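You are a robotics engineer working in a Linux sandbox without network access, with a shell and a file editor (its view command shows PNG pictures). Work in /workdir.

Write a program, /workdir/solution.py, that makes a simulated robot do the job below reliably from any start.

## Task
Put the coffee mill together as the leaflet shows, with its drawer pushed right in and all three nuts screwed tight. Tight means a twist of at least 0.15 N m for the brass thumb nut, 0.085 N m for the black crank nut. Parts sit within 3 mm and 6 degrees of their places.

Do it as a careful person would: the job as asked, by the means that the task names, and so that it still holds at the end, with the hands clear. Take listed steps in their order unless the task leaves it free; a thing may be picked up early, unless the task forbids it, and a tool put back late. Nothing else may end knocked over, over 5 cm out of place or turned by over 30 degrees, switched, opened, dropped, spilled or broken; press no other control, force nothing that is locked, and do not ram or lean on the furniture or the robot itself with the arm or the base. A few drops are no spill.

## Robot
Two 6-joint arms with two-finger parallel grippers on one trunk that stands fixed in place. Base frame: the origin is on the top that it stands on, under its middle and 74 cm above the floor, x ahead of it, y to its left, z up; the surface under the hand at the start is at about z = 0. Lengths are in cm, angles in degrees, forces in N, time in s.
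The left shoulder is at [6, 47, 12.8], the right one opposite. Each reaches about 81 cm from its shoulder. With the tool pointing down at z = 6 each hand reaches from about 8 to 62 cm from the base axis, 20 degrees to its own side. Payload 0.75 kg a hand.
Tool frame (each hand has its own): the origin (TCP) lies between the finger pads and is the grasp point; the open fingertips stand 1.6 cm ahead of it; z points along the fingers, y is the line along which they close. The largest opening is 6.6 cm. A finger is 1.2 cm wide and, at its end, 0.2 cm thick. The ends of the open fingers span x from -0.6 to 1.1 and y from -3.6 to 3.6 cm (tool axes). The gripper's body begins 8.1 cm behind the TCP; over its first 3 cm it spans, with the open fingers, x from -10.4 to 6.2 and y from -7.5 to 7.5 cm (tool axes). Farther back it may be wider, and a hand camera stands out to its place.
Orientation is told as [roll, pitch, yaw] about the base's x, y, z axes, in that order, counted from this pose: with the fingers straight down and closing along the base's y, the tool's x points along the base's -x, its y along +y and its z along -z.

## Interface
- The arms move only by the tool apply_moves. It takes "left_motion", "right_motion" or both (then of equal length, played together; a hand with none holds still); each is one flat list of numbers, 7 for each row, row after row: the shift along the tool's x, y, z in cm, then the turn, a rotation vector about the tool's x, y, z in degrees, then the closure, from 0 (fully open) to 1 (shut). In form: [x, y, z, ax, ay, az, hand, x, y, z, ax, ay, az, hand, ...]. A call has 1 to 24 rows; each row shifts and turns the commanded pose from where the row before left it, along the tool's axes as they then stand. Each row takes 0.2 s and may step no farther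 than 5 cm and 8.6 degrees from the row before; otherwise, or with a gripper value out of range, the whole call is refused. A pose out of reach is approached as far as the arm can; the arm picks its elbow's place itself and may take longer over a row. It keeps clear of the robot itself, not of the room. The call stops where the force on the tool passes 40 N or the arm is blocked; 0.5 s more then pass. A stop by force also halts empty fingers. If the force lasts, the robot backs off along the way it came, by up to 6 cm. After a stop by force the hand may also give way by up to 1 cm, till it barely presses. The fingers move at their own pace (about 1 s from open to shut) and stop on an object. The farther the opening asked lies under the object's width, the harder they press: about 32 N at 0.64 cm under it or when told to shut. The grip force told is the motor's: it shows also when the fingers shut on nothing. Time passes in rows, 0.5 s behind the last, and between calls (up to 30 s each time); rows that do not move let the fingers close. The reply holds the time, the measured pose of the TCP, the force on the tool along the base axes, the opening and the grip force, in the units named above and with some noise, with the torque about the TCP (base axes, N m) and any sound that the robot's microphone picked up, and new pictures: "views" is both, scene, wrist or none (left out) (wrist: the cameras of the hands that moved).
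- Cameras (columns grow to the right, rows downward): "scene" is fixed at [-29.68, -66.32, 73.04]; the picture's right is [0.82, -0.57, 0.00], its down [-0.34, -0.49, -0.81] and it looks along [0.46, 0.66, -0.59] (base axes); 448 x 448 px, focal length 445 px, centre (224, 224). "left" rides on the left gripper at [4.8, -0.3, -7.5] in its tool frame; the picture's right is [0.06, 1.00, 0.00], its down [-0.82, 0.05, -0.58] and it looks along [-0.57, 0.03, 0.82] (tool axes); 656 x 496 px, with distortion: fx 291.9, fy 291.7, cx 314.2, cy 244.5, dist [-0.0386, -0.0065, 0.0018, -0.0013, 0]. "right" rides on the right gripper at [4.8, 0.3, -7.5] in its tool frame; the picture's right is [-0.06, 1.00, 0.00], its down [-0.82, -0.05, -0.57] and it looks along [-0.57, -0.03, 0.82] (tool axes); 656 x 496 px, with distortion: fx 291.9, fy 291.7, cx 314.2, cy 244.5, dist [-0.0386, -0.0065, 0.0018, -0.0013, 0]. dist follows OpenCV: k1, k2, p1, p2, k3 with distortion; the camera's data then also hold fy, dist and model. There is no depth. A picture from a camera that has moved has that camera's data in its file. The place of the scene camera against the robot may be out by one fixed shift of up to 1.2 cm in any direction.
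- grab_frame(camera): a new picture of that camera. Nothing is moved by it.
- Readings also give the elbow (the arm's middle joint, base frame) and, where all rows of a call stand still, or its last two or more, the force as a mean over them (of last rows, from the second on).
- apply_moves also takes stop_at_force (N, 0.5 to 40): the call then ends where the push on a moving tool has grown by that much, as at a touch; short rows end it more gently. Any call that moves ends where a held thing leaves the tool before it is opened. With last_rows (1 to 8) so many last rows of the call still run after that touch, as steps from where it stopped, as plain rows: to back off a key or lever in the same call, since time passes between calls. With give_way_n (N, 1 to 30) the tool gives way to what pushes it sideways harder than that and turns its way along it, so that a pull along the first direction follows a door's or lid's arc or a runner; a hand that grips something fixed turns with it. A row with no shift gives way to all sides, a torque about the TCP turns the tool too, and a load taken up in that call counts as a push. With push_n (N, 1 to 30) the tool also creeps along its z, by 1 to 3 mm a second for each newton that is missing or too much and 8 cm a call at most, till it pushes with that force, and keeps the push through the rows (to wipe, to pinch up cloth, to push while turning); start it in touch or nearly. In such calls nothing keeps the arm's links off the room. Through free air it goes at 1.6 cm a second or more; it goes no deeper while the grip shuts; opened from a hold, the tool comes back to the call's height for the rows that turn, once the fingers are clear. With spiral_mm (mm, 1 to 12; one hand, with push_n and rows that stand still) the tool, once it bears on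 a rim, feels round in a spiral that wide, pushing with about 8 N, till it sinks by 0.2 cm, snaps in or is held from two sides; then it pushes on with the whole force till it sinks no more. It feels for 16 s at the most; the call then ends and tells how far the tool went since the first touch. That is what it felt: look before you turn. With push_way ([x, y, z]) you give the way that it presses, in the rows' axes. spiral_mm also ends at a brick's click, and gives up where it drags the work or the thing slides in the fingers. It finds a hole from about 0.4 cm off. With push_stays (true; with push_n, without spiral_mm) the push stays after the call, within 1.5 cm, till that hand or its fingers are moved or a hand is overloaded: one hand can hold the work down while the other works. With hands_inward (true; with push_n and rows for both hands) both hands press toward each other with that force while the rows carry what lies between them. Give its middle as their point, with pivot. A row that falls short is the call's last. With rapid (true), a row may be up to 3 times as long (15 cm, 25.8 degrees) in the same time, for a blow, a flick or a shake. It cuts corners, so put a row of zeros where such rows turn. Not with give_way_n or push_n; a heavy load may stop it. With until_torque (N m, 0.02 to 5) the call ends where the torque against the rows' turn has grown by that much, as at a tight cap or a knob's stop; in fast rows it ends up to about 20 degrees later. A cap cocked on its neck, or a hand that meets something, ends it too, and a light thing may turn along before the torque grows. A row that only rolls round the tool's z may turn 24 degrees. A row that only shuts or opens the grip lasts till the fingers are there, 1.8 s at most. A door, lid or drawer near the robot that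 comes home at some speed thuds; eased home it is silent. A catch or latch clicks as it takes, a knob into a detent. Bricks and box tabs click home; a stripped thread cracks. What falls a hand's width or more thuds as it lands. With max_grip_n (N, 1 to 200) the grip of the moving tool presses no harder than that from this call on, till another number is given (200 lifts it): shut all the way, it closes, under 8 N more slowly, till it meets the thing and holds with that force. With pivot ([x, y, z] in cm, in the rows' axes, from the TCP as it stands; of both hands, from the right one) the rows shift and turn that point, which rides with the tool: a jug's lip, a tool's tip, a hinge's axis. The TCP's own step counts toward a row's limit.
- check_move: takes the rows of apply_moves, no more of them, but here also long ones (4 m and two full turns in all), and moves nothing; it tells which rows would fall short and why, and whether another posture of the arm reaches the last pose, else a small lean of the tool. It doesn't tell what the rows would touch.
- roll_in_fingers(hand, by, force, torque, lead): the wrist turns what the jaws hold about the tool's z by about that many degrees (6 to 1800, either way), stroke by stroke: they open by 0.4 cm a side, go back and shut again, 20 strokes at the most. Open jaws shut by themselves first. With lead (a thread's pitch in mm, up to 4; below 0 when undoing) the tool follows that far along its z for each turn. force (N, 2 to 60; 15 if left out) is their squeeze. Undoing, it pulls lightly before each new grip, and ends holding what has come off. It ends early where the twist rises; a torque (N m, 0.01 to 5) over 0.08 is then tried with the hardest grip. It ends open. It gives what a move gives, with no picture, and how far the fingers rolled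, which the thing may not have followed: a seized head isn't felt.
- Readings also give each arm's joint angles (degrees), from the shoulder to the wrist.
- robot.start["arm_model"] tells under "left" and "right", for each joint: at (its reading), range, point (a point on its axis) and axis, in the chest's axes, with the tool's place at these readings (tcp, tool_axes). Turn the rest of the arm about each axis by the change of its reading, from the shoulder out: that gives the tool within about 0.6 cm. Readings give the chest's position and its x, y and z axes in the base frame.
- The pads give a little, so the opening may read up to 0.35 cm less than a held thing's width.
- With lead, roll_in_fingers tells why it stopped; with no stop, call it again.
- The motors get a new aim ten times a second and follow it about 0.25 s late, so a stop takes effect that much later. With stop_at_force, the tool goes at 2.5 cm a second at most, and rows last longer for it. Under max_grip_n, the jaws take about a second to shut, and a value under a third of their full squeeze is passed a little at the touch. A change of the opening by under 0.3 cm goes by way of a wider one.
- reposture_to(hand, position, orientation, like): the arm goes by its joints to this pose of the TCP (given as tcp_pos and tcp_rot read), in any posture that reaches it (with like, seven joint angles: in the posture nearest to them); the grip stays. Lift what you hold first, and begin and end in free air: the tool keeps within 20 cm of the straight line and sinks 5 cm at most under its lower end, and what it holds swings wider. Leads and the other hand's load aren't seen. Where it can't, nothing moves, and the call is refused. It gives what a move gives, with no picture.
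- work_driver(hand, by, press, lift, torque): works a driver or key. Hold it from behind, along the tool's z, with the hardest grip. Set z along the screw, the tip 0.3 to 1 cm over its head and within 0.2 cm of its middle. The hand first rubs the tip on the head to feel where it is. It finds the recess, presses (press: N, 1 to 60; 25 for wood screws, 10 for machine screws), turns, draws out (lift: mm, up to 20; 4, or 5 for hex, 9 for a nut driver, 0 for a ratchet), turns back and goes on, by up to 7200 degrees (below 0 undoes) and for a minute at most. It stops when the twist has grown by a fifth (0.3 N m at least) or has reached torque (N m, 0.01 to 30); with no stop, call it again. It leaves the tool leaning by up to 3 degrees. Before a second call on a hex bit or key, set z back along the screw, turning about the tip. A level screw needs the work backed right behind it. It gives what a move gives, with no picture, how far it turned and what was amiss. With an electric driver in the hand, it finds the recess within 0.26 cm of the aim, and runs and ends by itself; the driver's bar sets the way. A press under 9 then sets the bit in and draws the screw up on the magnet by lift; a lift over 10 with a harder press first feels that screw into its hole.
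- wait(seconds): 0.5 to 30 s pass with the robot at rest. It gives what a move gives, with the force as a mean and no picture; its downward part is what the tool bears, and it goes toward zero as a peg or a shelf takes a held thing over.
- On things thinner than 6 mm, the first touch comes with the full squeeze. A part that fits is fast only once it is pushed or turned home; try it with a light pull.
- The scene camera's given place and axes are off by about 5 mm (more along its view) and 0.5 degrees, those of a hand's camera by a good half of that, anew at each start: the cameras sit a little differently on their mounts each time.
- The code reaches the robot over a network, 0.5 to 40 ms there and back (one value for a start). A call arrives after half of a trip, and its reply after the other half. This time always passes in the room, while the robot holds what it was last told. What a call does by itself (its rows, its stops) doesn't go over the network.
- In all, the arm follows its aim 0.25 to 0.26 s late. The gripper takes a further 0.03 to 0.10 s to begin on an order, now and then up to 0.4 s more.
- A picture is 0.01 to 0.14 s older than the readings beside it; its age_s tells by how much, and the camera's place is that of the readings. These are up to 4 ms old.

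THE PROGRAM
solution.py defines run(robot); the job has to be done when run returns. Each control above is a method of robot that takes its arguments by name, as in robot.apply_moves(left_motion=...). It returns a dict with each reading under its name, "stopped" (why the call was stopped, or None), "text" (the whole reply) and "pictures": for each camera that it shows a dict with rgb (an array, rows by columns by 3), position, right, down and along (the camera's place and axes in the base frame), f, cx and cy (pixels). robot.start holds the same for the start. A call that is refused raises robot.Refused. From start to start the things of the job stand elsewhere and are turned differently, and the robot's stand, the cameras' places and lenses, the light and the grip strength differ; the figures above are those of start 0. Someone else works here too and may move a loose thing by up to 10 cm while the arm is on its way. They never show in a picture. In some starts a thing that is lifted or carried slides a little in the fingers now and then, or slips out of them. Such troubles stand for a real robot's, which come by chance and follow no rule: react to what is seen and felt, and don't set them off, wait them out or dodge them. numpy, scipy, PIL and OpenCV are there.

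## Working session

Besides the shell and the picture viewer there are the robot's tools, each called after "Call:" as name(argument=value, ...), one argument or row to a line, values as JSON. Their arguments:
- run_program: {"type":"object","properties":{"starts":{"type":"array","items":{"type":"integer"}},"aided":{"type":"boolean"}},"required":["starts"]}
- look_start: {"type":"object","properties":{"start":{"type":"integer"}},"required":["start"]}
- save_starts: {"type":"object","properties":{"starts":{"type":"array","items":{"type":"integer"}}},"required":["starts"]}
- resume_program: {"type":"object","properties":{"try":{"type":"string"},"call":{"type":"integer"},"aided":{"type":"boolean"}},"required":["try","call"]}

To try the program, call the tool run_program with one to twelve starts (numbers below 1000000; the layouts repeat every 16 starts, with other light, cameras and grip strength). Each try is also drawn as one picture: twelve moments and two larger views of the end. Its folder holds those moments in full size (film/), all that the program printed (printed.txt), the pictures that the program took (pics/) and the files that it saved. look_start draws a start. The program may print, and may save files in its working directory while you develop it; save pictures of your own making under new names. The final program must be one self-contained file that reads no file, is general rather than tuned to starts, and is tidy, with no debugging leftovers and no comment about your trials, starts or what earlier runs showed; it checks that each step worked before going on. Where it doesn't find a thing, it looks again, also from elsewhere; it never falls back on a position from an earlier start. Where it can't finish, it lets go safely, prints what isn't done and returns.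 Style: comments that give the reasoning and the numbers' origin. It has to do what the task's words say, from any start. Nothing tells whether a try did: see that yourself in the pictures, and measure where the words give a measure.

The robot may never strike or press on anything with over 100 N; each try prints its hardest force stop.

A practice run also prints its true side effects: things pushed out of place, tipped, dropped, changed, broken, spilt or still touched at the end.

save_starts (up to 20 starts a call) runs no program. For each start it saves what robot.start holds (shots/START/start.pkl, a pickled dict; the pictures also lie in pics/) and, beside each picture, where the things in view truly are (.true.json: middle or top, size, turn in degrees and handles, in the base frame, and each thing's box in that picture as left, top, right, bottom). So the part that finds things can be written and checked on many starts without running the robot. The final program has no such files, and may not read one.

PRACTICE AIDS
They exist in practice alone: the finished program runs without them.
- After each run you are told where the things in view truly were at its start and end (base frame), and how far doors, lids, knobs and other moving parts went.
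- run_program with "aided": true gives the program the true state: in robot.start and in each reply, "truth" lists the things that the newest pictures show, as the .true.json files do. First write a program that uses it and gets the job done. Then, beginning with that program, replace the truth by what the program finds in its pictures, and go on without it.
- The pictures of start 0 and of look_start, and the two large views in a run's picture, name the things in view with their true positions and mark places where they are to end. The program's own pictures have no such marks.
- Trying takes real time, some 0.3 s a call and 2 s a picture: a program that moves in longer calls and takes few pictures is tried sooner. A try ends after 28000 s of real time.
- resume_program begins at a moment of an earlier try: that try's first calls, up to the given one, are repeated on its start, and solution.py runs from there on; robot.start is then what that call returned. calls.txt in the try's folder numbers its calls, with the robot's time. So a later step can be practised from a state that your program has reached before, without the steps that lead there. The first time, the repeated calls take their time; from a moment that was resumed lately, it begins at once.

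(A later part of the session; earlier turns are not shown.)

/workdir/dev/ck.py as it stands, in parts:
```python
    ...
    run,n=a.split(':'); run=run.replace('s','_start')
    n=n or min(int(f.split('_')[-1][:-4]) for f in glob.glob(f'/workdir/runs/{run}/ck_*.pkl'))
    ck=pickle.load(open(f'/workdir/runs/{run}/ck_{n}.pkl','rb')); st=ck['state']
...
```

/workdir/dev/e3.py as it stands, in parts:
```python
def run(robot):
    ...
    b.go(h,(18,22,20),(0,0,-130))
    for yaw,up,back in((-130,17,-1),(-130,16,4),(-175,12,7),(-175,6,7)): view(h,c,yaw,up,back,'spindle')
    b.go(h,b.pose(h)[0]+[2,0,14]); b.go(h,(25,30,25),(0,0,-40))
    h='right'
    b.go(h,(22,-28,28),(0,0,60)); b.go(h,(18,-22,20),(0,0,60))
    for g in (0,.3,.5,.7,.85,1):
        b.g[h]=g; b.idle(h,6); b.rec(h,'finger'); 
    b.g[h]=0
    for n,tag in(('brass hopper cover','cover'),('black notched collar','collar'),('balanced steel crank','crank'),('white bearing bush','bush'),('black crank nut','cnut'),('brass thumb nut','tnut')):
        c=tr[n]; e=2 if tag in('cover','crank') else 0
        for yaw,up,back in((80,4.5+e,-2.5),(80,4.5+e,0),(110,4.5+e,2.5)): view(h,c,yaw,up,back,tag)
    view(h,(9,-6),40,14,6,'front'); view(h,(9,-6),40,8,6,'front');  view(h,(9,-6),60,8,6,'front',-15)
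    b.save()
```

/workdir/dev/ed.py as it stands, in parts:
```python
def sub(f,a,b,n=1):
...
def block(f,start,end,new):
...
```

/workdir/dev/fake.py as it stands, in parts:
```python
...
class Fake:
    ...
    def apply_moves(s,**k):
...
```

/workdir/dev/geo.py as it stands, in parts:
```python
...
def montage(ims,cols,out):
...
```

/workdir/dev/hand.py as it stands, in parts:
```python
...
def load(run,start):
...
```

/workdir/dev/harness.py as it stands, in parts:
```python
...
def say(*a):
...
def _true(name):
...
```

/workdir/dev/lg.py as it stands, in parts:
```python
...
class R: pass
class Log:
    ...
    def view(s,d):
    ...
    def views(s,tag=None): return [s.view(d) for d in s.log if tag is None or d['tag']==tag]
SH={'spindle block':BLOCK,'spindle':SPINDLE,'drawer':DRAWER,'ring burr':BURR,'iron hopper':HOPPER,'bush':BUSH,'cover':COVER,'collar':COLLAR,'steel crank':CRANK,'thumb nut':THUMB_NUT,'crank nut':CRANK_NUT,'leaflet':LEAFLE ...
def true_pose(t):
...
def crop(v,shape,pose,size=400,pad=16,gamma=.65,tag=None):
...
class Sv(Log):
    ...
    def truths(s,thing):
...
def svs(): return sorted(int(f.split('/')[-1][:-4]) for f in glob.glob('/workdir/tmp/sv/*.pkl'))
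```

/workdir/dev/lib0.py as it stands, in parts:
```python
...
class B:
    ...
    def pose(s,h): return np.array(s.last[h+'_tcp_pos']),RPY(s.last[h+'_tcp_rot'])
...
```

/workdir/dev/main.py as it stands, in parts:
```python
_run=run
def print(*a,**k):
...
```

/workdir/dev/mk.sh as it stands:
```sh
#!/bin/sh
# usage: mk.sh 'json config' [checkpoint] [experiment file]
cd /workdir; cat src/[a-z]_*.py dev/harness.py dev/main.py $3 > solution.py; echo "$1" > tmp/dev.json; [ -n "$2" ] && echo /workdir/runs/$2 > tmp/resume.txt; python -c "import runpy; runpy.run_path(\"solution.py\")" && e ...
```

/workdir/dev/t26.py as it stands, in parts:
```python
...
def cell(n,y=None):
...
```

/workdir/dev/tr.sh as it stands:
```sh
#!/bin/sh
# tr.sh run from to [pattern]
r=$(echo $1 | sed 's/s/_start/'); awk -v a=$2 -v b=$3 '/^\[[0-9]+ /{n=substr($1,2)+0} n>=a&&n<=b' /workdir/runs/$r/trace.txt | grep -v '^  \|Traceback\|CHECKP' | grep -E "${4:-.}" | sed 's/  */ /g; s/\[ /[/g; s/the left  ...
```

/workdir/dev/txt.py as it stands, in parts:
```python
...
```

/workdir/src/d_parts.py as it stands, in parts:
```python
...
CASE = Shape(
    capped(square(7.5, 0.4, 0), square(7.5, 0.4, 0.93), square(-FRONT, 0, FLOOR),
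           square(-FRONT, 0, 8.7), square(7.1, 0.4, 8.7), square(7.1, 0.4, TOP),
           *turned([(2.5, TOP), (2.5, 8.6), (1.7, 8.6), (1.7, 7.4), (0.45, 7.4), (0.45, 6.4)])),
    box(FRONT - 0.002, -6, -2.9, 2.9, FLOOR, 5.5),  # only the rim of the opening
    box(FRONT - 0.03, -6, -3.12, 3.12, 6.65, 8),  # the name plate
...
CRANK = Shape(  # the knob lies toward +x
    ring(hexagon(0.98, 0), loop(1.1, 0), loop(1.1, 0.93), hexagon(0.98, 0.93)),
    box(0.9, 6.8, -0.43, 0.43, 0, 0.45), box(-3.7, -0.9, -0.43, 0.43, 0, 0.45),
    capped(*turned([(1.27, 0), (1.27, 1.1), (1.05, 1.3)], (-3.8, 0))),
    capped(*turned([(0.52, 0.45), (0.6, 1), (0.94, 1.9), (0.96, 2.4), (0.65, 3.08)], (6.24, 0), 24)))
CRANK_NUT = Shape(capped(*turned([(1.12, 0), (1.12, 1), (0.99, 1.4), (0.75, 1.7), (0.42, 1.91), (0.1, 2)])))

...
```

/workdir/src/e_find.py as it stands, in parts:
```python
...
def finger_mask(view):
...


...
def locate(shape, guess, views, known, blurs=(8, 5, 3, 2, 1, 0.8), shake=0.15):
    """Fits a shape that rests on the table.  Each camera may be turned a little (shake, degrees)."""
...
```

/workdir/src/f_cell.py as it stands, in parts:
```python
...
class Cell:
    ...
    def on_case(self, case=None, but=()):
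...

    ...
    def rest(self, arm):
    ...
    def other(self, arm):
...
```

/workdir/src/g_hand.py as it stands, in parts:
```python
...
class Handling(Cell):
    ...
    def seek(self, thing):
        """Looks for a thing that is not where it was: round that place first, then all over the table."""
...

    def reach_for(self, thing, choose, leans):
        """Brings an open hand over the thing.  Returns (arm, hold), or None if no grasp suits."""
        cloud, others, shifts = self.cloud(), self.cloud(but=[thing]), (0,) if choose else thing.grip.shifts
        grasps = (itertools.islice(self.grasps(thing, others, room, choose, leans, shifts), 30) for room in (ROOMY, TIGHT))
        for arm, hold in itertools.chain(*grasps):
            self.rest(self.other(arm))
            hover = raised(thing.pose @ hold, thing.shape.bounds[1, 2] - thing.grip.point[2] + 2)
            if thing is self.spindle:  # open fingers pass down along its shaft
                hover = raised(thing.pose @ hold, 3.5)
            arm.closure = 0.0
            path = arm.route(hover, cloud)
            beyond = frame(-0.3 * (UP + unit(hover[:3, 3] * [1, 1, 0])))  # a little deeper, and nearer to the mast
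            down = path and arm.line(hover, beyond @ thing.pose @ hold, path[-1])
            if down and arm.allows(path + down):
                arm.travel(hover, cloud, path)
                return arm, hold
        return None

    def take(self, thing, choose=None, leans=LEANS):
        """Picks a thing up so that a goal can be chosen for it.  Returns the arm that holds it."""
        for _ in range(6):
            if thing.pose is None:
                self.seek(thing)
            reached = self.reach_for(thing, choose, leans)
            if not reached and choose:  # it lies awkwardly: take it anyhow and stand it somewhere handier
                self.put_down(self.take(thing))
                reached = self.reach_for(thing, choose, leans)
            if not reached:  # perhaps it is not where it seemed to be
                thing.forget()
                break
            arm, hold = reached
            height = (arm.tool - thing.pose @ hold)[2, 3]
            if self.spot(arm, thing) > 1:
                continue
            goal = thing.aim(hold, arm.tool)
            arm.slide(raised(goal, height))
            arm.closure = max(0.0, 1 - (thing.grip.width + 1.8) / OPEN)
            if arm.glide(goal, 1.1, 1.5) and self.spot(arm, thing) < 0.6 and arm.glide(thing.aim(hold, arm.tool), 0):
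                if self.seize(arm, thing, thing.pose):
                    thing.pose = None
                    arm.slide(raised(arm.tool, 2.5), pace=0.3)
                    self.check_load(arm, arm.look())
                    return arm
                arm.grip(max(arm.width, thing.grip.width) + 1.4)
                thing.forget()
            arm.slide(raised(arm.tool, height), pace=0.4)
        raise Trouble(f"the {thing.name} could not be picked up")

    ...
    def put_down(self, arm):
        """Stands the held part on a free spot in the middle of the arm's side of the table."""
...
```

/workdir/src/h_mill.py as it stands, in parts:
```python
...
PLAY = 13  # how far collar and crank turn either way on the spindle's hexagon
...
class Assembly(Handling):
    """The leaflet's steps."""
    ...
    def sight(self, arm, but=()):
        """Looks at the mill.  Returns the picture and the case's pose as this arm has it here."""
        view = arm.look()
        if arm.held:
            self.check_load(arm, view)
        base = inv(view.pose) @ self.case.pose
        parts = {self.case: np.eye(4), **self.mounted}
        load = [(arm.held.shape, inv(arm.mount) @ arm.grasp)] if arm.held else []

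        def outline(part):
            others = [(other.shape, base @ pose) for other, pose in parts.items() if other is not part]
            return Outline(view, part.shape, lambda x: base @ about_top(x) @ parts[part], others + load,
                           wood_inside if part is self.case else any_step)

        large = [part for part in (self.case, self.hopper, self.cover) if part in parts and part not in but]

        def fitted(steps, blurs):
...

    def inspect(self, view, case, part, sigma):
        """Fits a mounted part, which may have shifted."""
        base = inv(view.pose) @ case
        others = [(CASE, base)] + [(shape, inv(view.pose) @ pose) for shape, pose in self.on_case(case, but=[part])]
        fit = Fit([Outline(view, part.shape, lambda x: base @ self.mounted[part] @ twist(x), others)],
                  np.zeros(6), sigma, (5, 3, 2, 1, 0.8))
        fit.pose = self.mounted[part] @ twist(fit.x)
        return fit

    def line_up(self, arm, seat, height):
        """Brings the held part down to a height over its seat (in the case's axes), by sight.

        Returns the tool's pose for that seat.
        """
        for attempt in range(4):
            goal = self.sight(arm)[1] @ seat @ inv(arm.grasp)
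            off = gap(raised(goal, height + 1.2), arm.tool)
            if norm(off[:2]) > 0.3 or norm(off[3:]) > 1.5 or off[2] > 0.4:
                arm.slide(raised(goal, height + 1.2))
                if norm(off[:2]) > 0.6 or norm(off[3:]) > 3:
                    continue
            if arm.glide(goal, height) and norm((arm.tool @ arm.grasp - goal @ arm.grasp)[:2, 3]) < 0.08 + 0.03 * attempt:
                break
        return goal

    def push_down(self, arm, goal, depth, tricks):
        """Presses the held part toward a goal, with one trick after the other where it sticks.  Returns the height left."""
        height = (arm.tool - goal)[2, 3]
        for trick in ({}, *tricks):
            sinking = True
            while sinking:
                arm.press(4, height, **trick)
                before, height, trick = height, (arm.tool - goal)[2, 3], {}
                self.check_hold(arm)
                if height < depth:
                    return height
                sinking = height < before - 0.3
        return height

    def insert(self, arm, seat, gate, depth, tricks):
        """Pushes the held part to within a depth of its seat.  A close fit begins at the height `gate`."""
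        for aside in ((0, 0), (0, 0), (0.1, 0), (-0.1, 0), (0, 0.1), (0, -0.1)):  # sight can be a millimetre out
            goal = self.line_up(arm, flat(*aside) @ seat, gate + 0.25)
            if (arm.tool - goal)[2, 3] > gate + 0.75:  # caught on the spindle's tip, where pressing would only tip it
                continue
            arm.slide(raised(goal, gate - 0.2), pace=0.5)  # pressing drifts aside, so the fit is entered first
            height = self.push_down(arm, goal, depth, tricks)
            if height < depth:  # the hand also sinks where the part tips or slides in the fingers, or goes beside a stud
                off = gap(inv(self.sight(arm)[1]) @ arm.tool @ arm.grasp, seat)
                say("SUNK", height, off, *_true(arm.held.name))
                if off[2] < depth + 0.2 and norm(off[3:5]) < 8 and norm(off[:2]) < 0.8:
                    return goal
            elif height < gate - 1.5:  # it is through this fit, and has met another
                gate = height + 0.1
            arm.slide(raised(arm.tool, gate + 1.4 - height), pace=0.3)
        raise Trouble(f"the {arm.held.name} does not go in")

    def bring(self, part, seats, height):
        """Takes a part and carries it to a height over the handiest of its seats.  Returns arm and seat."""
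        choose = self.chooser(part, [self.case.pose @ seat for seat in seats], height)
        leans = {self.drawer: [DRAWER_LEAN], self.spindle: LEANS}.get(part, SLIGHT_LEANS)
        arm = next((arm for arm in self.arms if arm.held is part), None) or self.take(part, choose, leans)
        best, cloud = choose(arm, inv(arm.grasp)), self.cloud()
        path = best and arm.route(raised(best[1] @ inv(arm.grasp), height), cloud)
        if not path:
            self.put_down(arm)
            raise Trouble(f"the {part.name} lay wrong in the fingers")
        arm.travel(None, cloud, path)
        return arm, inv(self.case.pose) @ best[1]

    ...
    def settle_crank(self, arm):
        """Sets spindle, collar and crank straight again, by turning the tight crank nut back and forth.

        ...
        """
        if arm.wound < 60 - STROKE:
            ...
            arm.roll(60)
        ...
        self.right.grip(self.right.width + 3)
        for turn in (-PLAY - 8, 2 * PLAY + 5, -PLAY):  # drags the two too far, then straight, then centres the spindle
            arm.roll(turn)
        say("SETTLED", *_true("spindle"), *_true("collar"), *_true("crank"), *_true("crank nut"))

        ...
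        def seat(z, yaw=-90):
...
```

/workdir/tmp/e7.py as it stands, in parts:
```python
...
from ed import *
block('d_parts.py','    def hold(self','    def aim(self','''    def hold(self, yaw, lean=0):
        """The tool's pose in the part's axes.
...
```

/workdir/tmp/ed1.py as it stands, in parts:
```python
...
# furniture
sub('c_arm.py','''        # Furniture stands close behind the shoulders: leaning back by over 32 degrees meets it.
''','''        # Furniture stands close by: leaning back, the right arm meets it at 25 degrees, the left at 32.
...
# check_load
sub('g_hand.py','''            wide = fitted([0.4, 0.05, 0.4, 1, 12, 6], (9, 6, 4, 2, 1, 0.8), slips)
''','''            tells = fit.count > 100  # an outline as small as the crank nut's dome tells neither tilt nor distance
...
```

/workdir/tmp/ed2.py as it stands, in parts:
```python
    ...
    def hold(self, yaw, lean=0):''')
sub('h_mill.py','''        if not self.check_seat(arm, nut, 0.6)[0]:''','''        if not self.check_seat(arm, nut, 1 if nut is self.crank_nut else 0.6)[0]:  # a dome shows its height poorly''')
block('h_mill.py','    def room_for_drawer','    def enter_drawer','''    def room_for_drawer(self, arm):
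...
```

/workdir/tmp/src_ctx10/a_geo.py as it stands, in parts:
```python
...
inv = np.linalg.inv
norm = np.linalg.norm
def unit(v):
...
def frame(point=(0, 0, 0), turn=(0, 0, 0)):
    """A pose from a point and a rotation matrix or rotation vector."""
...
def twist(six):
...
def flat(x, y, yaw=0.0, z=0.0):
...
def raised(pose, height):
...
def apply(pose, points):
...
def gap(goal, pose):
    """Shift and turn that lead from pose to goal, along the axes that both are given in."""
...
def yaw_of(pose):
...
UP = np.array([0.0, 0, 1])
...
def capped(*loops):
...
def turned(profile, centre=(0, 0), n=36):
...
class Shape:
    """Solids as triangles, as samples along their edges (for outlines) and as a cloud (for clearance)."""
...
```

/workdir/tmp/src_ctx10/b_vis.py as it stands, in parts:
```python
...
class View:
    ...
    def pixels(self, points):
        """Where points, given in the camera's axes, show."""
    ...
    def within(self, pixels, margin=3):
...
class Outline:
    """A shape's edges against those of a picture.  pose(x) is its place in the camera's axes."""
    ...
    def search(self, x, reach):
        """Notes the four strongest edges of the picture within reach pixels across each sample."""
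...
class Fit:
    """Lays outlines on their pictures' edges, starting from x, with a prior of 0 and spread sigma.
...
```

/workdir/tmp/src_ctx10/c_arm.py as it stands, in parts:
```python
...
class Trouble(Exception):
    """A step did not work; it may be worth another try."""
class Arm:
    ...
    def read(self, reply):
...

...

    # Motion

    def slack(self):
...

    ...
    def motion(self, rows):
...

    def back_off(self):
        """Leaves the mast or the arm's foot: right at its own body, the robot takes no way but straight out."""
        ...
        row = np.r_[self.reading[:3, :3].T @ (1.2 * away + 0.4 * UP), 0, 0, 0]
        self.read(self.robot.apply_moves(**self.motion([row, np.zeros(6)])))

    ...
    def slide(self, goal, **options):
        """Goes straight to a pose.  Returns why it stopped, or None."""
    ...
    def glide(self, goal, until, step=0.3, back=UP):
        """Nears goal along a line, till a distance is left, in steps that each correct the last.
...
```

```bash
cd /workdir/dev; cat > t52.py <<'E'
from lg import *
import gc
for run in sys.argv[1:]:
    run=run.replace('s','_start'); L=Log(run); r=R(); r.start=L.D['start']; c=Assembly(r); L.arms={a.name:a for a in c.arms}
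    ck=[k for k in (pickle.load(open(f,'rb')) for f in glob.glob(f'/workdir/runs/{run}/ck_*.pkl')) if k['label']=='crank'][0]
    things=[c.case,c.leaflet,*c.loose]
    c.mounted={things[k[1]]:p for k,p in ck['state'][0]['mounted'][1]}; c.case.pose=ck['state'][3]['pose']
    for d in L.log:
        if d['held']!='crank nut' or d['pose'][2,3]<22: continue
        v=L.view(d); a=v.arm; a.held,a.grasp=c.crank_nut,d['grasp']
        T={t['name']:t for t in d['truth']}
        if 'black crank nut' not in T: continue
        v,case=c.sight(a); nut=v.pose@inv(a.mount)@a.grasp
        base=inv(v.pose)@case; part=c.crank
        others=[(CRANK_NUT,inv(a.mount)@a.grasp)]+[(s,inv(v.pose)@p) for s,p in c.on_case(case,but=[part])]
        f=Fit([Outline(v,CRANK,lambda x:base@c.mounted[part]@twist(x),others)],np.zeros(6),[.2,.2,.1,1,1,8],(5,3,2,1,.8)); hub=case@c.mounted[part]@twist(f.x)
        cr=true_pose(T['balanced steel crank'])[1]; col=np.array(T['black notched collar']['centre'][:2]) if 'black notched collar' in T else cr[:2,3]
        true=np.array(T['black crank nut']['centre'][:2])-(cr[:2,3]+col)/2; tz=T['black crank nut']['centre'][2]-1
        e0=(inv(case)@nut)[:3,3]; e1=e0-(inv(case)@hub)[:3,3]+[0,0,16.15]
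        Rz=flat(0,0,yaw_of(case))[:3,:3]
        print(run[-7:],d['n'],'err case',Rz@e0-np.r_[true,tz],'err crank',Rz@e1-np.r_[true,tz],'%.2f/%d'%(f.score,f.count),'cam',unit((v.pose-nut)[:3,3]))
    del L; gc.collect()
E
python t52.py 032s42 032s43 032s34 032s68 032s61 032s63 032s71 032s73
```

```text
start42 781 err case [-0.23  0.22 -0.07] err crank [-0.16  0.11 -0.02] 0.77/257 cam [ 0.15 -0.15  0.98]
start42 783 err case [-0.24  0.25  0.08] err crank [-0.1   0.2  -0.06] 0.76/300 cam [ 0.17 -0.21  0.96]
start42 790 err case [-0.3   0.18 -0.01] err crank [-0.15  0.16 -0.01] 0.73/300 cam [ 0.17 -0.21  0.96]
start42 800 err case [-0.22  0.44  0.03] err crank [-0.04  0.24  0.02] 0.68/288 cam [ 0.16 -0.27  0.95]
start43 807 err case [0.04 0.12 0.04] err crank [0.   0.14 0.03] 0.87/208 cam [-0.1  -0.56  0.82]
start43 815 err case [0.05 0.12 0.03] err crank [-0.03  0.13 -0.01] 0.88/242 cam [-0.12 -0.59  0.8 ]
start34 861 err case [-0.08 -0.03 -0.02] err crank [-0.01  0.14 -0.14] 0.82/249 cam [-0.13 -0.57  0.81]
start34 867 err case [-0.1   0.24 -0.01] err crank [-0.06  0.17  0.03] 0.82/235 cam [-0.12 -0.58  0.8 ]
start68 768 err case [-0.    0.1   0.01] err crank [ 0.05  0.1  -0.01] 0.79/256 cam [-0.17 -0.42  0.89]
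start68 777 err case [-0.11  0.12  0.01] err crank [-0.06  0.13  0.01] 0.88/276 cam [-0.18 -0.45  0.88]
start61 851 err case [0.1 0.  0. ] err crank [ 0.02  0.13 -0.11] 0.82/284 cam [-0.12 -0.43  0.9 ]
start61 862 err case [ 0.05 -0.06 -0.  ] err crank [-0.01  0.1  -0.16] 0.82/298 cam [-0.13 -0.45  0.88]
start63 788 err case [0.01 0.15 0.02] err crank [0.01 0.14 0.01] 0.83/239 cam [-0.11 -0.37  0.92]
start63 797 err case [-0.02  0.1   0.02] err crank [0.07 0.11 0.06] 0.82/246 cam [-0.12 -0.41  0.9 ]
start71 859 err case [-0.25  0.19 -0.03] err crank [-0.01  0.14 -0.02] 0.86/230 cam [-0.09 -0.42  0.91]
start71 868 err case [-0.21  0.16 -0.03] err crank [-0.04  0.19 -0.07] 0.85/245 cam [-0.07 -0.44  0.89]
start73 752 err case [ 0.13  0.3  -0.07] err crank [ 0.04  0.27 -0.11] 0.89/243 cam [-0.11 -0.44  0.89]
start73 760 err case [ 0.05  0.34 -0.14] err crank [ 0.02  0.26 -0.08] 0.78/231 cam [-0.12 -0.48  0.87]
```

```bash
cd /workdir/dev; cat > t53.py <<'E'
from lg import *
L=Log('032_start42'); ims=[]
for d in L.log:
    if d['n']<834: continue
    T={t['name']:t for t in d['truth']}
    v=L.view(d); p=flat(18.3,-5.4,0,9.8); u=v.pixels(apply(inv(v.pose),p[:3,3]))
    if v.within(u,20) and norm((v.pose-p)[:3,3])<32: ims.append(crop(v,CRANK_NUT,p,260,22,.55,str(d['n'])))
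ims=ims[:6]
for n in (48,52,56):
    L=Sv(n); p=L.truths(L.cell.crank_nut)[0]
    V=[v for v in L.V if v.within(v.pixels(apply(inv(v.pose),p[:3,3])),20) and not finger_mask(v)[tuple(v.pixels(apply(inv(v.pose),p[:3,3])).astype(int)[::-1])]]
    V.sort(key=lambda v:unit((v.pose-p)[:3,3])[2])
    ims+=[crop(v,CRANK_NUT,p,260,14,.55,'%.2f'%unit((v.pose-p)[:3,3])[2]) for v in V[:4]]
montage(ims,6)
E
python t53.py; ls ../runs/032_start42/film ../runs/032_start43/film
```

```text
../runs/032_start42/film:
00_0s.png
01_49s.png
02_95s.png
03_158s.png
04_218s.png
05_338s.png
06_468s.png
07_702s.png
08_820s.png
09_1015s.png
10_1185s.png
11_1419s.png

../runs/032_start43/film:
00_0s.png
01_38s.png
02_84s.png
03_140s.png
04_198s.png
05_275s.png
06_381s.png
07_526s.png
08_684s.png
09_844s.png
10_986s.png
11_1097s.png
```

View /workdir/tmp/m.png

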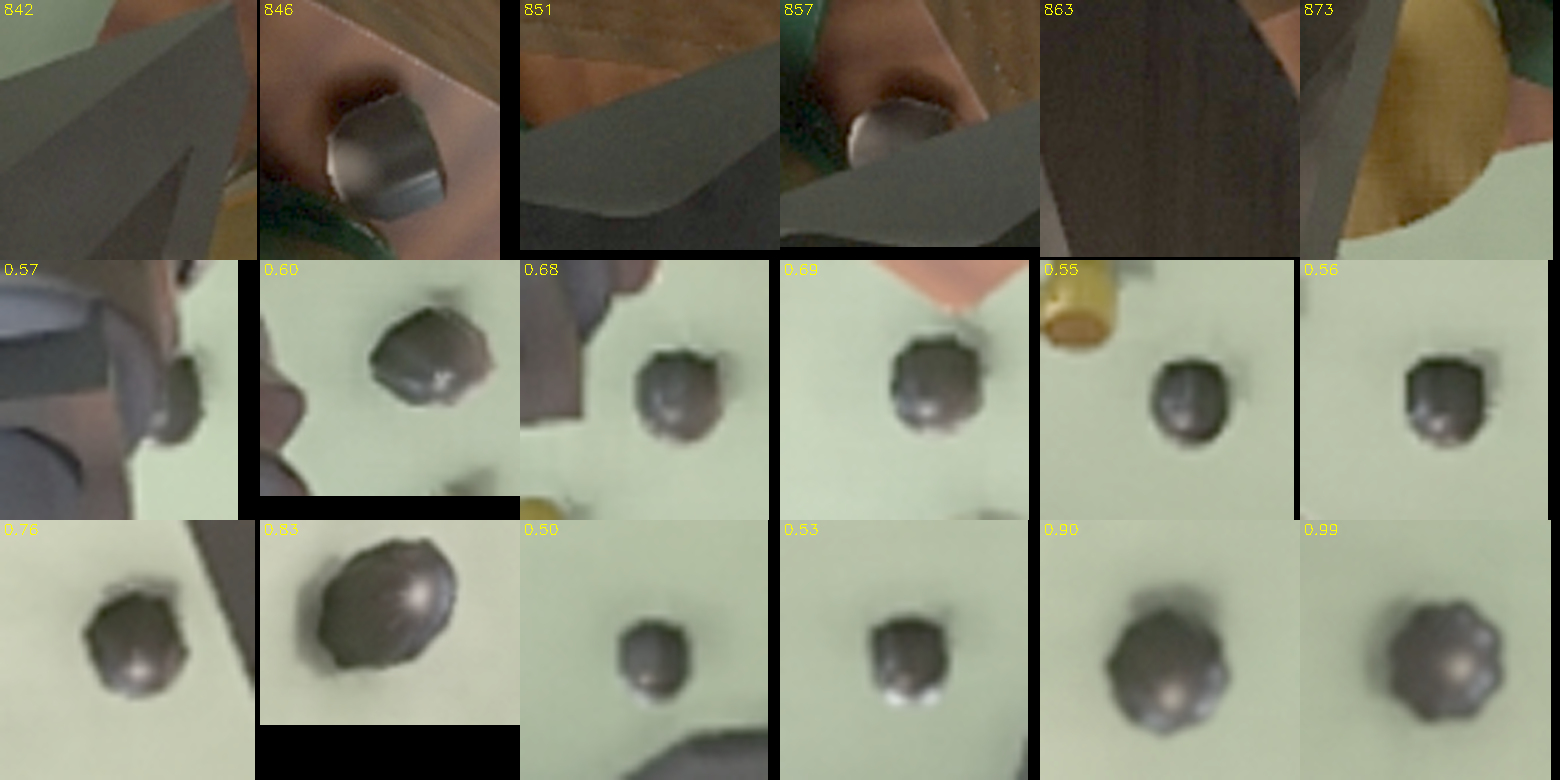

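```bash
cd /workdir/dev; cat > t54.py <<'E'
from lg import *
import gc
from scipy.optimize import minimize
cases=[]
for run in '032s42 032s43 032s34 032s68 032s61 032s63 032s71 032s73'.split():
    run=run.replace('s','_start'); L=Log(run)
    for d in L.log:
        if d['tag']!='crank nut' or d['pose'][2,3]>16 : continue
        T=[true_pose(t)[1] for t in d['truth'] if t['name']=='black crank nut']
        if not T or d['held']: continue
        v=L.view(d); f=locate(CRANK_NUT,T[0],[v],[],(20,12,8,5,3,2,1,.8))
        if f.score>.5: cases.append((v,f.pose))
        if sum(c[0].arm is v.arm for c in cases)>2: break
    del L; gc.collect()
for n in svs()[8:20]:
    L=Sv(n); p=L.truths(L.cell.crank_nut)[0]
    for v in L.V:
        u=v.pixels(apply(inv(v.pose),p[:3,3]))
        if v.within(u,20) and not finger_mask(v)[tuple(u.astype(int)[::-1])] and norm((v.pose-p)[:3,3])<36:
            f=locate(CRANK_NUT,p,[v],[],(12,8,5,3,2,1,.8))
            if f.score>.7: cases.append((v,f.pose))
print(len(cases),np.sort([unit((v.pose-p)[:3,3])[2] for v,p in cases]).round(2))
def cost(q):
    sh=Shape(capped(*turned([(q[0],0),(q[1],q[2]),(q[3],1.65),(q[4],1.9),(.1,2)])))
    r=[]
    for v,p in cases:
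        f=locate(sh,p,[v],[],(3,2,1.5)); o=f.outlines[0]; o.search(f.x,4); r.append((o.strengths*np.exp(-.3*o.offsets**2)).max(1).mean())
    return -np.mean(r)
for q in ([1.12,1.12,1,.79,.43],[1.08,1.15,1.25,.9,.55],[1.0,1.15,1.25,.9,.55],[1.12,1.12,1.3,.9,.55]): print(q,cost(q))
q=np.array([1.08,1.15,1.25,.9,.55]); r=minimize(cost,q,method='Nelder-Mead',options=dict(maxfev=90,initial_simplex=np.vstack([q,q+np.diag([.05,.05,.15,.08,.1])]))); print(r.x,r.fun)
E
time python t54.py
```

```text
54 [0.81 0.82 0.82 0.83 0.84 0.84 0.84 0.88 0.89 0.89 0.89 0.9  0.9  0.91 0.91 0.91 0.91 0.92 0.92 0.92 0.92 0.92 0.93 0.93 0.94 0.94 0.94 0.94 0.94 0.94 0.94 0.95 0.95 0.95 0.95 0.96 0.96 0.97 0.98
 0.98 0.98 0.99 0.99 0.99 0.99 0.99 0.99 1.   1.   1.   1.   1.   1.   1.  ]
[1.12, 1.12, 1, 0.79, 0.43] -0.5682207766309909
[1.08, 1.15, 1.25, 0.9, 0.55] -0.5947697179119766
[1.0, 1.15, 1.25, 0.9, 0.55] -0.6226515666464647
[1.12, 1.12, 1.3, 0.9, 0.55] -0.5822699685439473
[1.06 1.09 1.27 0.91 0.6 ] -0.7407663122742426
real	1m3.618s
user	1m2.373s
sys	0m0.718s
```

```bash
cd /workdir; python - <<'E'
import sys; sys.path.insert(0,'dev')
from ed import *
sub('d_parts.py','[(1.12, 0), (1.12, 1), (0.99, 1.4), (0.75, 1.7), (0.42, 1.91), (0.1, 2)]','[(1.06, 0), (1.09, 1.27), (0.91, 1.65), (0.6, 1.9), (0.1, 2)]')
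E
cd dev; sed -i 's/v,case=c.sight(a); nut=/c.check_load(a,v); c.check_load(a,v); v,case=c.sight(a); nut=/' t52.py; python t52.py 032s42 032s43 032s34 032s68 032s61 032s63 032s71 032s73
```

```text
start42 781 err case [-0.21  0.15 -0.04] err crank [-0.13  0.04  0.01] 0.77/257 cam [ 0.15 -0.15  0.98]
start42 783 err case [-0.21  0.19  0.12] err crank [-0.06  0.13 -0.02] 0.71/299 cam [ 0.16 -0.21  0.96]
start42 790 err case [-0.26  0.11  0.04] err crank [-0.12  0.1   0.07] 0.72/298 cam [ 0.17 -0.21  0.96]
start42 800 err case [-0.18  0.44 -0.01] err crank [ 0.01  0.23 -0.01] 0.67/290 cam [ 0.16 -0.27  0.95]
start43 807 err case [ 0.07  0.17 -0.14] err crank [ 0.03  0.18 -0.14] 0.87/209 cam [-0.1  -0.55  0.83]
start43 815 err case [ 0.06  0.04 -0.01] err crank [-0.02  0.02 -0.01] 0.88/242 cam [-0.12 -0.58  0.8 ]
start34 861 err case [-0.09 -0.04 -0.12] err crank [-0.01  0.15 -0.26] 0.82/243 cam [-0.13 -0.57  0.81]
start34 867 err case [-0.11  0.21 -0.09] err crank [-0.07  0.14 -0.04] 0.83/236 cam [-0.12 -0.58  0.81]
start68 768 err case [-0.04  0.02  0.01] err crank [ 0.    0.01 -0.01] 0.92/257 cam [-0.17 -0.41  0.9 ]
start68 777 err case [-0.11  0.04 -0.02] err crank [-0.06  0.04 -0.02] 0.87/277 cam [-0.18 -0.44  0.88]
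start61 851 err case [ 0.07 -0.09  0.  ] err crank [-0.01  0.04 -0.1 ] 0.81/287 cam [-0.12 -0.42  0.9 ]
start61 862 err case [ 0.03 -0.13 -0.06] err crank [-0.02  0.04 -0.22] 0.81/299 cam [-0.13 -0.44  0.89]
start63 788 err case [-0.01  0.08  0.03] err crank [-0.    0.07  0.  ] 0.83/241 cam [-0.11 -0.37  0.92]
start63 797 err case [-0.07  0.06  0.01] err crank [0.03 0.07 0.06] 0.81/244 cam [-0.12 -0.41  0.91]
start71 859 err case [-0.29  0.08  0.01] err crank [-0.05  0.03  0.03] 0.86/228 cam [-0.08 -0.41  0.91]
start71 868 err case [-0.24  0.06  0.  ] err crank [-0.06  0.09 -0.04] 0.84/246 cam [-0.07 -0.44  0.9 ]
start73 752 err case [ 0.12  0.23 -0.11] err crank [ 0.02  0.21 -0.15] 0.89/243 cam [-0.11 -0.43  0.89]
start73 760 err case [ 0.04  0.31 -0.26] err crank [ 0.01  0.23 -0.2 ] 0.78/232 cam [-0.12 -0.47  0.87]
```

```bash
cd /workdir; for s in 43 34 68 61 63 71 73; do grep -E "UNWEDGED|SETTLED" runs/032_start$s/trace.txt | sed 's/TRUE \[[^]]*\]//g; s/ t[0-9]* z[0-9.]*//g' | paste - -; done; grep -E "TWIST" runs/032_start63/trace.txt | tail -9 | sed 's/TRUE \[[^]]*\]//g; s/ t[0-9]* z/ z/g' | cut -c1-110; grep -h SUNK runs/03*/trace.txt | grep -E "z(11|17)" | awk '{gsub(/[][]/," "); print sqrt($5*$5+$6*$6)}' | sort -n | tail -12 | tr '\n' ' '; python dev/txt.py 032s73 841 850 | cut -c1-330
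```

```text
[904 1075] UNWEDGED [ 0.12  0.18 -0.06]  y148  y-45  y-97  y178	[908 1079] SETTLED  y151  y-30  y-90  y-179
[924 1107] UNWEDGED [-0.33 -0.08 -0.01]  y-100  y-51  y-97  y49	[928 1111] SETTLED  y-97  y-40  y-89  y52
[834 1017] UNWEDGED [-0.29  0.01 -0.06]  y-98  y-107  y-94  y-88	[838 1021] SETTLED  y-95  y-96  y-96  y-85
[921 1099] UNWEDGED [-0.07 -0.16 -0.02]  y26  y-101  y-91  y-71	[925 1103] SETTLED  y29  y-91  y-91  y-68
[881 1049] UNWEDGED [-0.18 -0.24 -0.05]  y157  y-84  y-87  y-78	[885 1053] SETTLED  y158  y-74  y-81  y-76
[924 1166] UNWEDGED [-0.32 -0.16  0.01]  y-37  y-45  y-95  y-72	[928 1170] SETTLED  y-34  y-34  y-94  y-69
[826 985] UNWEDGED [-0.05  0.09 -0.03]  y-32  y-26  y-86  y-152	[830 989] SETTLED  y-30  y-24  y-85  y-149
[853 1010]   TWIST 134.585 -0.017  y-62 z17.2  y168 z6.3  y-84 z16.0 []
[854 1011]   TWIST 137.284 -0.006  y-62 z17.2  y168 z6.3  y-84 z16.0 []
[855 1012]   TWIST 139.678 0.035  y-62 z17.2  y168 z6.3  y-84 z16.0 []
[856 1013]   TWIST 142.512 0.012  y-61 z17.2  y169 z6.3  y-84 z16.0 []
[876 1044]   TWIST -74.609 0.031  y-91 z17.3  y143 z6.4  y-89 z16.1 []
[877 1045]   TWIST -71.617 0.101  y-94 z17.2  y140 z6.3  y-92 z16.0 []
[878 1046]   TWIST -69.411 0.073  y-97 z17.2  y138 z6.3  y-92 z16.0 []
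[879 1047]   TWIST -67.341 0.139  y-99 z17.2  y136 z6.3  y-92 z16.0 []
[880 1048]   TWIST -64.818 0.186  y-101 z17.2  y133 z6.3  y-93 z16.0 []
0.12 0.122066 0.126491 0.127279 0.134164 0.141421 0.145602 0.15 0.196977 0.205913 0.260192 0.27074 841 apply right [17.1 -7.8 22.7] [ -3.4 -75.4  77.8] [ 74.2 -19.5   0.  140.2  -0.4 -16.   -0.5] [  4.8 -51.5  43.2] []
842 check right [] [] [] [] ['every row is in reach']
843 apply right [ 23.  -10.4  20.3] [ -1.1 -63.4  66.5] [ 65.  -19.    0.  136.4 -10.6  -0.9   9.9] [  4.  -51.1  43.4] []
844 apply left [31.4 40.6 20.4] [ -2.   -0.5 -11.1] [ 12.7 -18.4   0.  113.7   2.   84.2   1.3] [ 2.1 47.8 43.2] []
845 apply right [ 23.  -10.4  20.4] [ -1.1 -63.5  66.5] [ 65.  -19.    0.  136.4 -10.6  -0.9   9.9] [  4.  -51.1  43.4] []
846 check right [] [] [] [] ['every row is in reach']
847 apply right [ 31.9 -40.9  20.9] [-2.   0.6 13.4] [ 14.9 -17.1   0.  111.7  -2.   86.    1.6] [  2.6 -47.6  43.2] []
848 apply left [31.4 40.6 20.4] [ -2.   -0.5 -11.1] [ 12.7 -18.5   0.  113.8   2.   84.2   1.3] [ 2.1 47.9 42.9] []
849 apply right [ 31.9 -40.9  20.9] [-2.   0.5 13.4] [ 14.9 -17.1   0.  111.7  -2.   86.1   1.5] [  2.6 -47.6  43.2] []
```

```bash
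cd /workdir; python - <<'E'
import sys; sys.path.insert(0,'dev')
from ed import *
sub('h_mill.py','''        for turn in (-PLAY - 8, 2 * PLAY + 5, -PLAY):  # drags the two too far, then straight, then centres the spindle
''','''        for turn in (-PLAY - 8, 2 * PLAY + 8, -PLAY - 3):  # drags the two too far, then straight, then centres the spindle
''')
block('h_mill.py','    def inspect(','    def push_down','''    def inspect(self, view, case, part, sigma):
        """Fits a mounted part, which may have shifted."""
        base = inv(view.pose) @ case
        others = [(shape, inv(view.pose) @ pose) for shape, pose in self.on_case(case, but=[part])]
        fit = Fit([Outline(view, part.shape, lambda x: base @ self.mounted[part] @ twist(x),
                           [(CASE, base), *others, *view.arm.load_in_view()])], np.zeros(6), sigma, (5, 3, 2, 1, 0.8))
        fit.pose = self.mounted[part] @ twist(fit.x)
        return fit

    def sight_seat(self, arm, seat):
        """Where this arm has a seat, which is given in the case's axes."""
        view, case = self.sight(arm)
        if self.crank in self.mounted:  # so high up, the case's outline is out by up to 0.3 cm, the crank's by 0.1
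            fit = self.inspect(view, case, self.crank, [0.2, 0.2, 0.1, 1, 1, 8])
            if fit.score > 0.6:
                case = case @ flat(*fit.pose[:2, 3])
        return case @ seat

    def line_up(self, arm, seat, height):
        """Brings the held part down to a height over its seat (in the case's axes), by sight.

        Returns the tool's pose for that seat.
        """
        for attempt in range(4):
            goal = self.sight_seat(arm, seat) @ inv(arm.grasp)
            off = gap(raised(goal, height + 1.2), arm.tool)
            if norm(off[:2]) > 0.3 or norm(off[3:]) > 1.5 or off[2] > 0.4:
                arm.slide(raised(goal, height + 1.2))
                if norm(off[:2]) > 0.6 or norm(off[3:]) > 3:
                    continue
            if arm.glide(goal, height) and norm((arm.tool @ arm.grasp - goal @ arm.grasp)[:2, 3]) < 0.08 + 0.03 * attempt:
                break
        return goal

''')
sub('h_mill.py','''        load = [(arm.held.shape, inv(arm.mount) @ arm.grasp)] if arm.held else []
''','')
sub('h_mill.py','''@ parts[part], others + load,''','''@ parts[part], others + arm.load_in_view(),''')
sub('c_arm.py','''    # Motion
''','''    def load_in_view(self):
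        """The (shape, pose) of what the hand holds, if anything, in its camera's axes."""
        return [(self.held.shape, inv(self.mount) @ self.grasp)] if self.held else []

    # Motion
''')
block('h_mill.py','''                off = gap(inv(self.sight(arm)[1]) @ arm.tool @ arm.grasp, seat)''','''    def bring(''','''                off = gap(inv(self.sight_seat(arm, seat)) @ arm.tool @ arm.grasp, np.eye(4))
                say("SUNK", height, off, *_true(arm.held.name))
                if off[2] < depth + 0.2 and norm(off[3:5]) < 8 and norm(off[:2]) < 0.42:
                    return goal
            elif height < gate - 1.5:  # it is through this fit, and has met another
                gate = height + 0.1
            arm.slide(raised(arm.tool, gate + 1.4 - height), pace=0.3)
        raise Trouble(f"the {arm.held.name} does not go in")

''')
block('c_arm.py','    def back_off','        self.read(self.robot.apply_moves(**self.motion([row','''    def outward(self, place):
        """The level direction away from the mast or the arm's foot, whichever is nearer to a place."""
        return unit(min(place * [1, 1, 0], (place - self.hinges[0]) * [1, 1, 0], key=norm))

    def back_off(self):
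        """Right at its own body, the robot takes no way but straight out."""
        row = np.r_[self.reading[:3, :3].T @ (1.2 * self.outward(self.reading[:3, 3]) + 0.4 * UP), 0, 0, 0]
''')
sub('g_hand.py','''frame(-0.3 * (UP + unit(hover[:3, 3] * [1, 1, 0])))  # a little deeper, and nearer to the mast''','''frame(-0.3 * (UP + arm.outward(hover[:3, 3])))  # a little deeper, and nearer to the robot''')
sub('g_hand.py','''    def reach_for(self, thing, choose, leans):
        """Brings an open hand over the thing.  Returns (arm, hold), or None if no grasp suits."""''','''    def reach_for(self, thing, choose, leans, shunned=()):
        """Brings an open hand over the thing.  Returns (arm, hold), or None if no hold but the shunned ones suits."""''')
sub('g_hand.py','''            self.rest(self.other(arm))
            hover =''','''            if any(norm(gap(hold, other)[3:]) < 20 for other in shunned):
                continue
            self.rest(self.other(arm))
            hover =''')
sub('g_hand.py','''        for _ in range(6):
            if thing.pose is None:
                self.seek(thing)
            reached = self.reach_for(thing, choose, leans)
''','''        failed = []
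        for _ in range(6):
            if thing.pose is None:
                self.seek(thing)
            reached = failed and self.reach_for(thing, choose, leans, failed) or self.reach_for(thing, choose, leans)
''')
sub('g_hand.py','''            arm.slide(raised(arm.tool, height), pace=0.4)
        raise''','''            failed.append(hold)
            arm.slide(raised(arm.tool, height), pace=0.4)
        raise''')
E
grep -h SUNK runs/03*/trace.txt runs/026*/trace.txt | sed 's/  */ /g; s/\[ /[/g' | awk '{s=$0; gsub(/[][]/," "); d=sqrt($5*$5+$6*$6); t=sqrt($8*$8+$9*$9); if (d>0.28||t>4||($7>0.4&&$4<0.3)||$7>0.95) print s}' | cut -c1-130
```

```text
[263 280] SUNK -0.046 [0.21 -0.2 -0.16 -0.65 -0.52 -0.15] TRUE [18.5, -0.1] y-152 t0 z6.3
[859 924] SUNK 0.392 [0.14 0.63 0.42 2.03 -0.18 -1.06] TRUE [18.3, -0.9] y42 t1 z17.8
[544 424] SUNK 0.867 [-0.05 -0.11 0.86 -6.42 -2.59 -2. ] TRUE [12.7, 5.7] y-25 t8 z10.9
[807 834] SUNK -0.151 [-0.3 0. -0.14 0.18 -0.98 39.95] TRUE [18.2, -0.2] y-51 t0 z15.2
[1000 1080] SUNK 0.449 [-0.38 0.26 0.46 0.96 -0.52 0.03] TRUE [18.3, -0.1] y-22 t0 z17.8
[389 454] SUNK 0.407 [0.02 -0.1 0.4 -5.95 -2.36 0.47] TRUE [18.6, -0.1] y-103 t7 z8.5
```

```bash
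cd /workdir; python - <<'E'
import sys; sys.path.insert(0,'dev')
from ed import *
sub('h_mill.py','''        for aside in ((0, 0), (0, 0), (0.1, 0), (-0.1, 0), (0, 0.1), (0, -0.1)):  # sight can be a millimetre out
''','''        part = arm.held
        for aside in ((0, 0), (0, 0), (0.1, 0), (-0.1, 0), (0, 0.1), (0, -0.1)):  # sight can be a millimetre out
''')
sub('h_mill.py','''        raise Trouble(f"the {arm.held.name} does not go in")
''','''            if part is self.crank_nut:  # its dome doesn't show how pressing has left it in the fingers
                break
        if part in (self.crank_nut, *self.thumb_nuts):  # a new grip sets it straight
            self.put_down(arm)
        raise Trouble(f"the {part.name} does not go in")
''')
E
for s in 68 71; do n=$(grep TROUBLE runs/032_start$s/trace.txt | head -1 | tr -d '[' | cut -d' ' -f1); W=170 sh dev/tr.sh 032s$s $((n-12)) $((n+32)); echo; done
```

```text
[158 163] spot left drawer -> 0.14 (2.10 16.15 -0.11 y7.8 t0.0) 0.87 TRUE [6.3, 16.7] y-83 t0 z0.0
[162 167] glide -> True (1.1, 1.5) [0.04 0. 1.11 -0.14 -0.09 0.06] F [0. -1. 4.]
[163 167] spot left drawer -> 0.02 (2.08 16.16 -0.12 y7.8 t0.0) 0.74 TRUE [6.3, 16.7] y-83 t0 z0.0
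[167 171] glide -> True (0,) [0.01 0.07 0.06 0.12 -0.01 0.01] F [-1. -1. 4.]
[169 174] STOP the held thing left the tool; the commanded pose is now the measured one
[170 174] TROUBLE Trouble('the drawer has left the fingers') [' ~~~~~~~~~~~~~~~^^^^^', ' raise Trouble(f"the {thing.name} has left the fingers")']
[181 189] seek drawer -> None (1.51 16.39 -0.18 y8.2 t0.0) TRUE [5.8, 16.8] y-83 t0 z0.0
[185 192] reach_for -> left (1.96 0.00 3.93 y0.0 t15.0)
[186 192] spot left drawer -> 0.14 (1.55 16.25 -0.10 y8.1 t0.0) 0.85 TRUE [5.8, 16.8] y-83 t0 z0.0
[190 196] glide -> True (1.1, 1.5) [-0.02 0. 1.11 0.11 -0.19 0.2 ] F [-0. 0. 3.]
[191 196] spot left drawer -> 0.02 (1.55 16.27 -0.10 y8.1 t0.0) 0.75 TRUE [5.8, 16.8] y-83 t0 z0.0
[195 200] glide -> True (0,) [-0.07 0.01 -0. 0.14 0.07 -0.09] F [-0. -1. 4.]
[198 203] check_load -> fit 0.76/736 [0.01 0.01 -0.03 0.01 0.43 0.13] w5.53 grasp [2.83 0.01 3.25] TRUE [5.7, 16.8] y-83 t0 z2.6
[201 205] check_load -> fit 0.73/733 [-0. -0. -0.01 0.48 -0.29 -0.01] w5.53 grasp [2.82 -0.01 3.25] TRUE [6.1, 10.4] y-111 t0 z2.2
[201 205] sight -> (19.82 5.39 -0.07 y-20.2 t0.3) 0.85 TRUE [20.0, 5.3] y-111 t0 z0.0

[349 362] glide -> True (1.1, 1.5) [0.02 0.05 1.14 -0.08 -0.13 -0.03] F [1. -1. 4.]
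[350 362] spot left hopper -> 0.02 (34.89 6.55 0.10 y96.5 t0.0) 0.80 TRUE [34.9, 6.2] y-84 t0 z0.0
[354 366] glide -> True (0,) [0.01 0.01 0.09 -0.08 -0.13 0.02] F [3. -2. 3.]
[357 368] check_load -> fit 0.79/850 [-0.02 0.01 0.02 0.09 -0.21 -0.01] w2.64 grasp [0.3 0. 4.56] TRUE [34.9, 6.3] y-84 t1 z2.1
[361 371] STOP the held thing left the tool; the commanded pose is now the measured one
[361 371] TROUBLE Trouble('the held thing left the tool; the commanded pose is now the measured one') [' ~~~~~~~~~~^^^^^^^^^^^^^^^^^^^', ' raise Trouble(stopped)']
[362 372] TROUBLE Trouble('the hopper has left the fingers') [' ~~~~~~~~~~~~~~~^^^^^', ' raise Trouble(f"the {thing.name} has left the fingers")']
[372 384] seek hopper -> None (34.96 6.64 0.04 y96.4 t0.0) TRUE [34.9, 6.2] y-84 t0 z0.0
[375 386] reach_for -> left (0.00 -0.35 4.58 y-90.0 t0.0)
[376 386] spot left hopper -> 5.65 (35.71 12.24 0.12 y95.8 t0.0) 0.77 TRUE [35.8, 11.9] y-85 t0 z0.0
[379 388] reach_for -> left (0.00 -0.35 4.58 y-90.0 t0.0)
[380 388] spot left hopper -> 0.06 (35.67 12.28 0.07 y95.8 t0.0) 0.84 TRUE [35.8, 11.9] y-85 t0 z0.0
[383 391] glide -> True (1.1, 1.5) [0.02 -0.05 1.13 -0. -0.01 -0.25] F [1. -2. 5.]
[384 391] spot left hopper -> 0.01 (35.68 12.30 0.09 y95.8 t0.0) 0.80 TRUE [35.8, 11.9] y-85 t0 z0.0
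[388 394] glide -> True (0,) [-0.01 0.02 0.03 -0.01 0.08 0.09] F [1. -1. 5.]
[391 397] check_load -> fit 0.78/849 [-0.01 0.01 0.02 0.03 -0.27 -0.01] w2.65 grasp [0.28 0. 4.53] TRUE [35.8, 12.0] y-85 t0 z2.1
```

```bash
cd /workdir; cd dev; python t38.py 10 | cut -c1-250; cd ..; rm -rf runs/00* runs/01* runs/020* runs/021* runs/022*; sh dev/mk.sh '{"cap":2800}'; df -h /workdir | tail -1
```

```text
 10 2: case [  1.   2. -20.] drawer:l15 case [-1. -4. 20.] spindle:l12 thumb nut:r12 crank nut:r12 cpu 11
built
/dev/vda        252G  3.6G   78G   5% /
```

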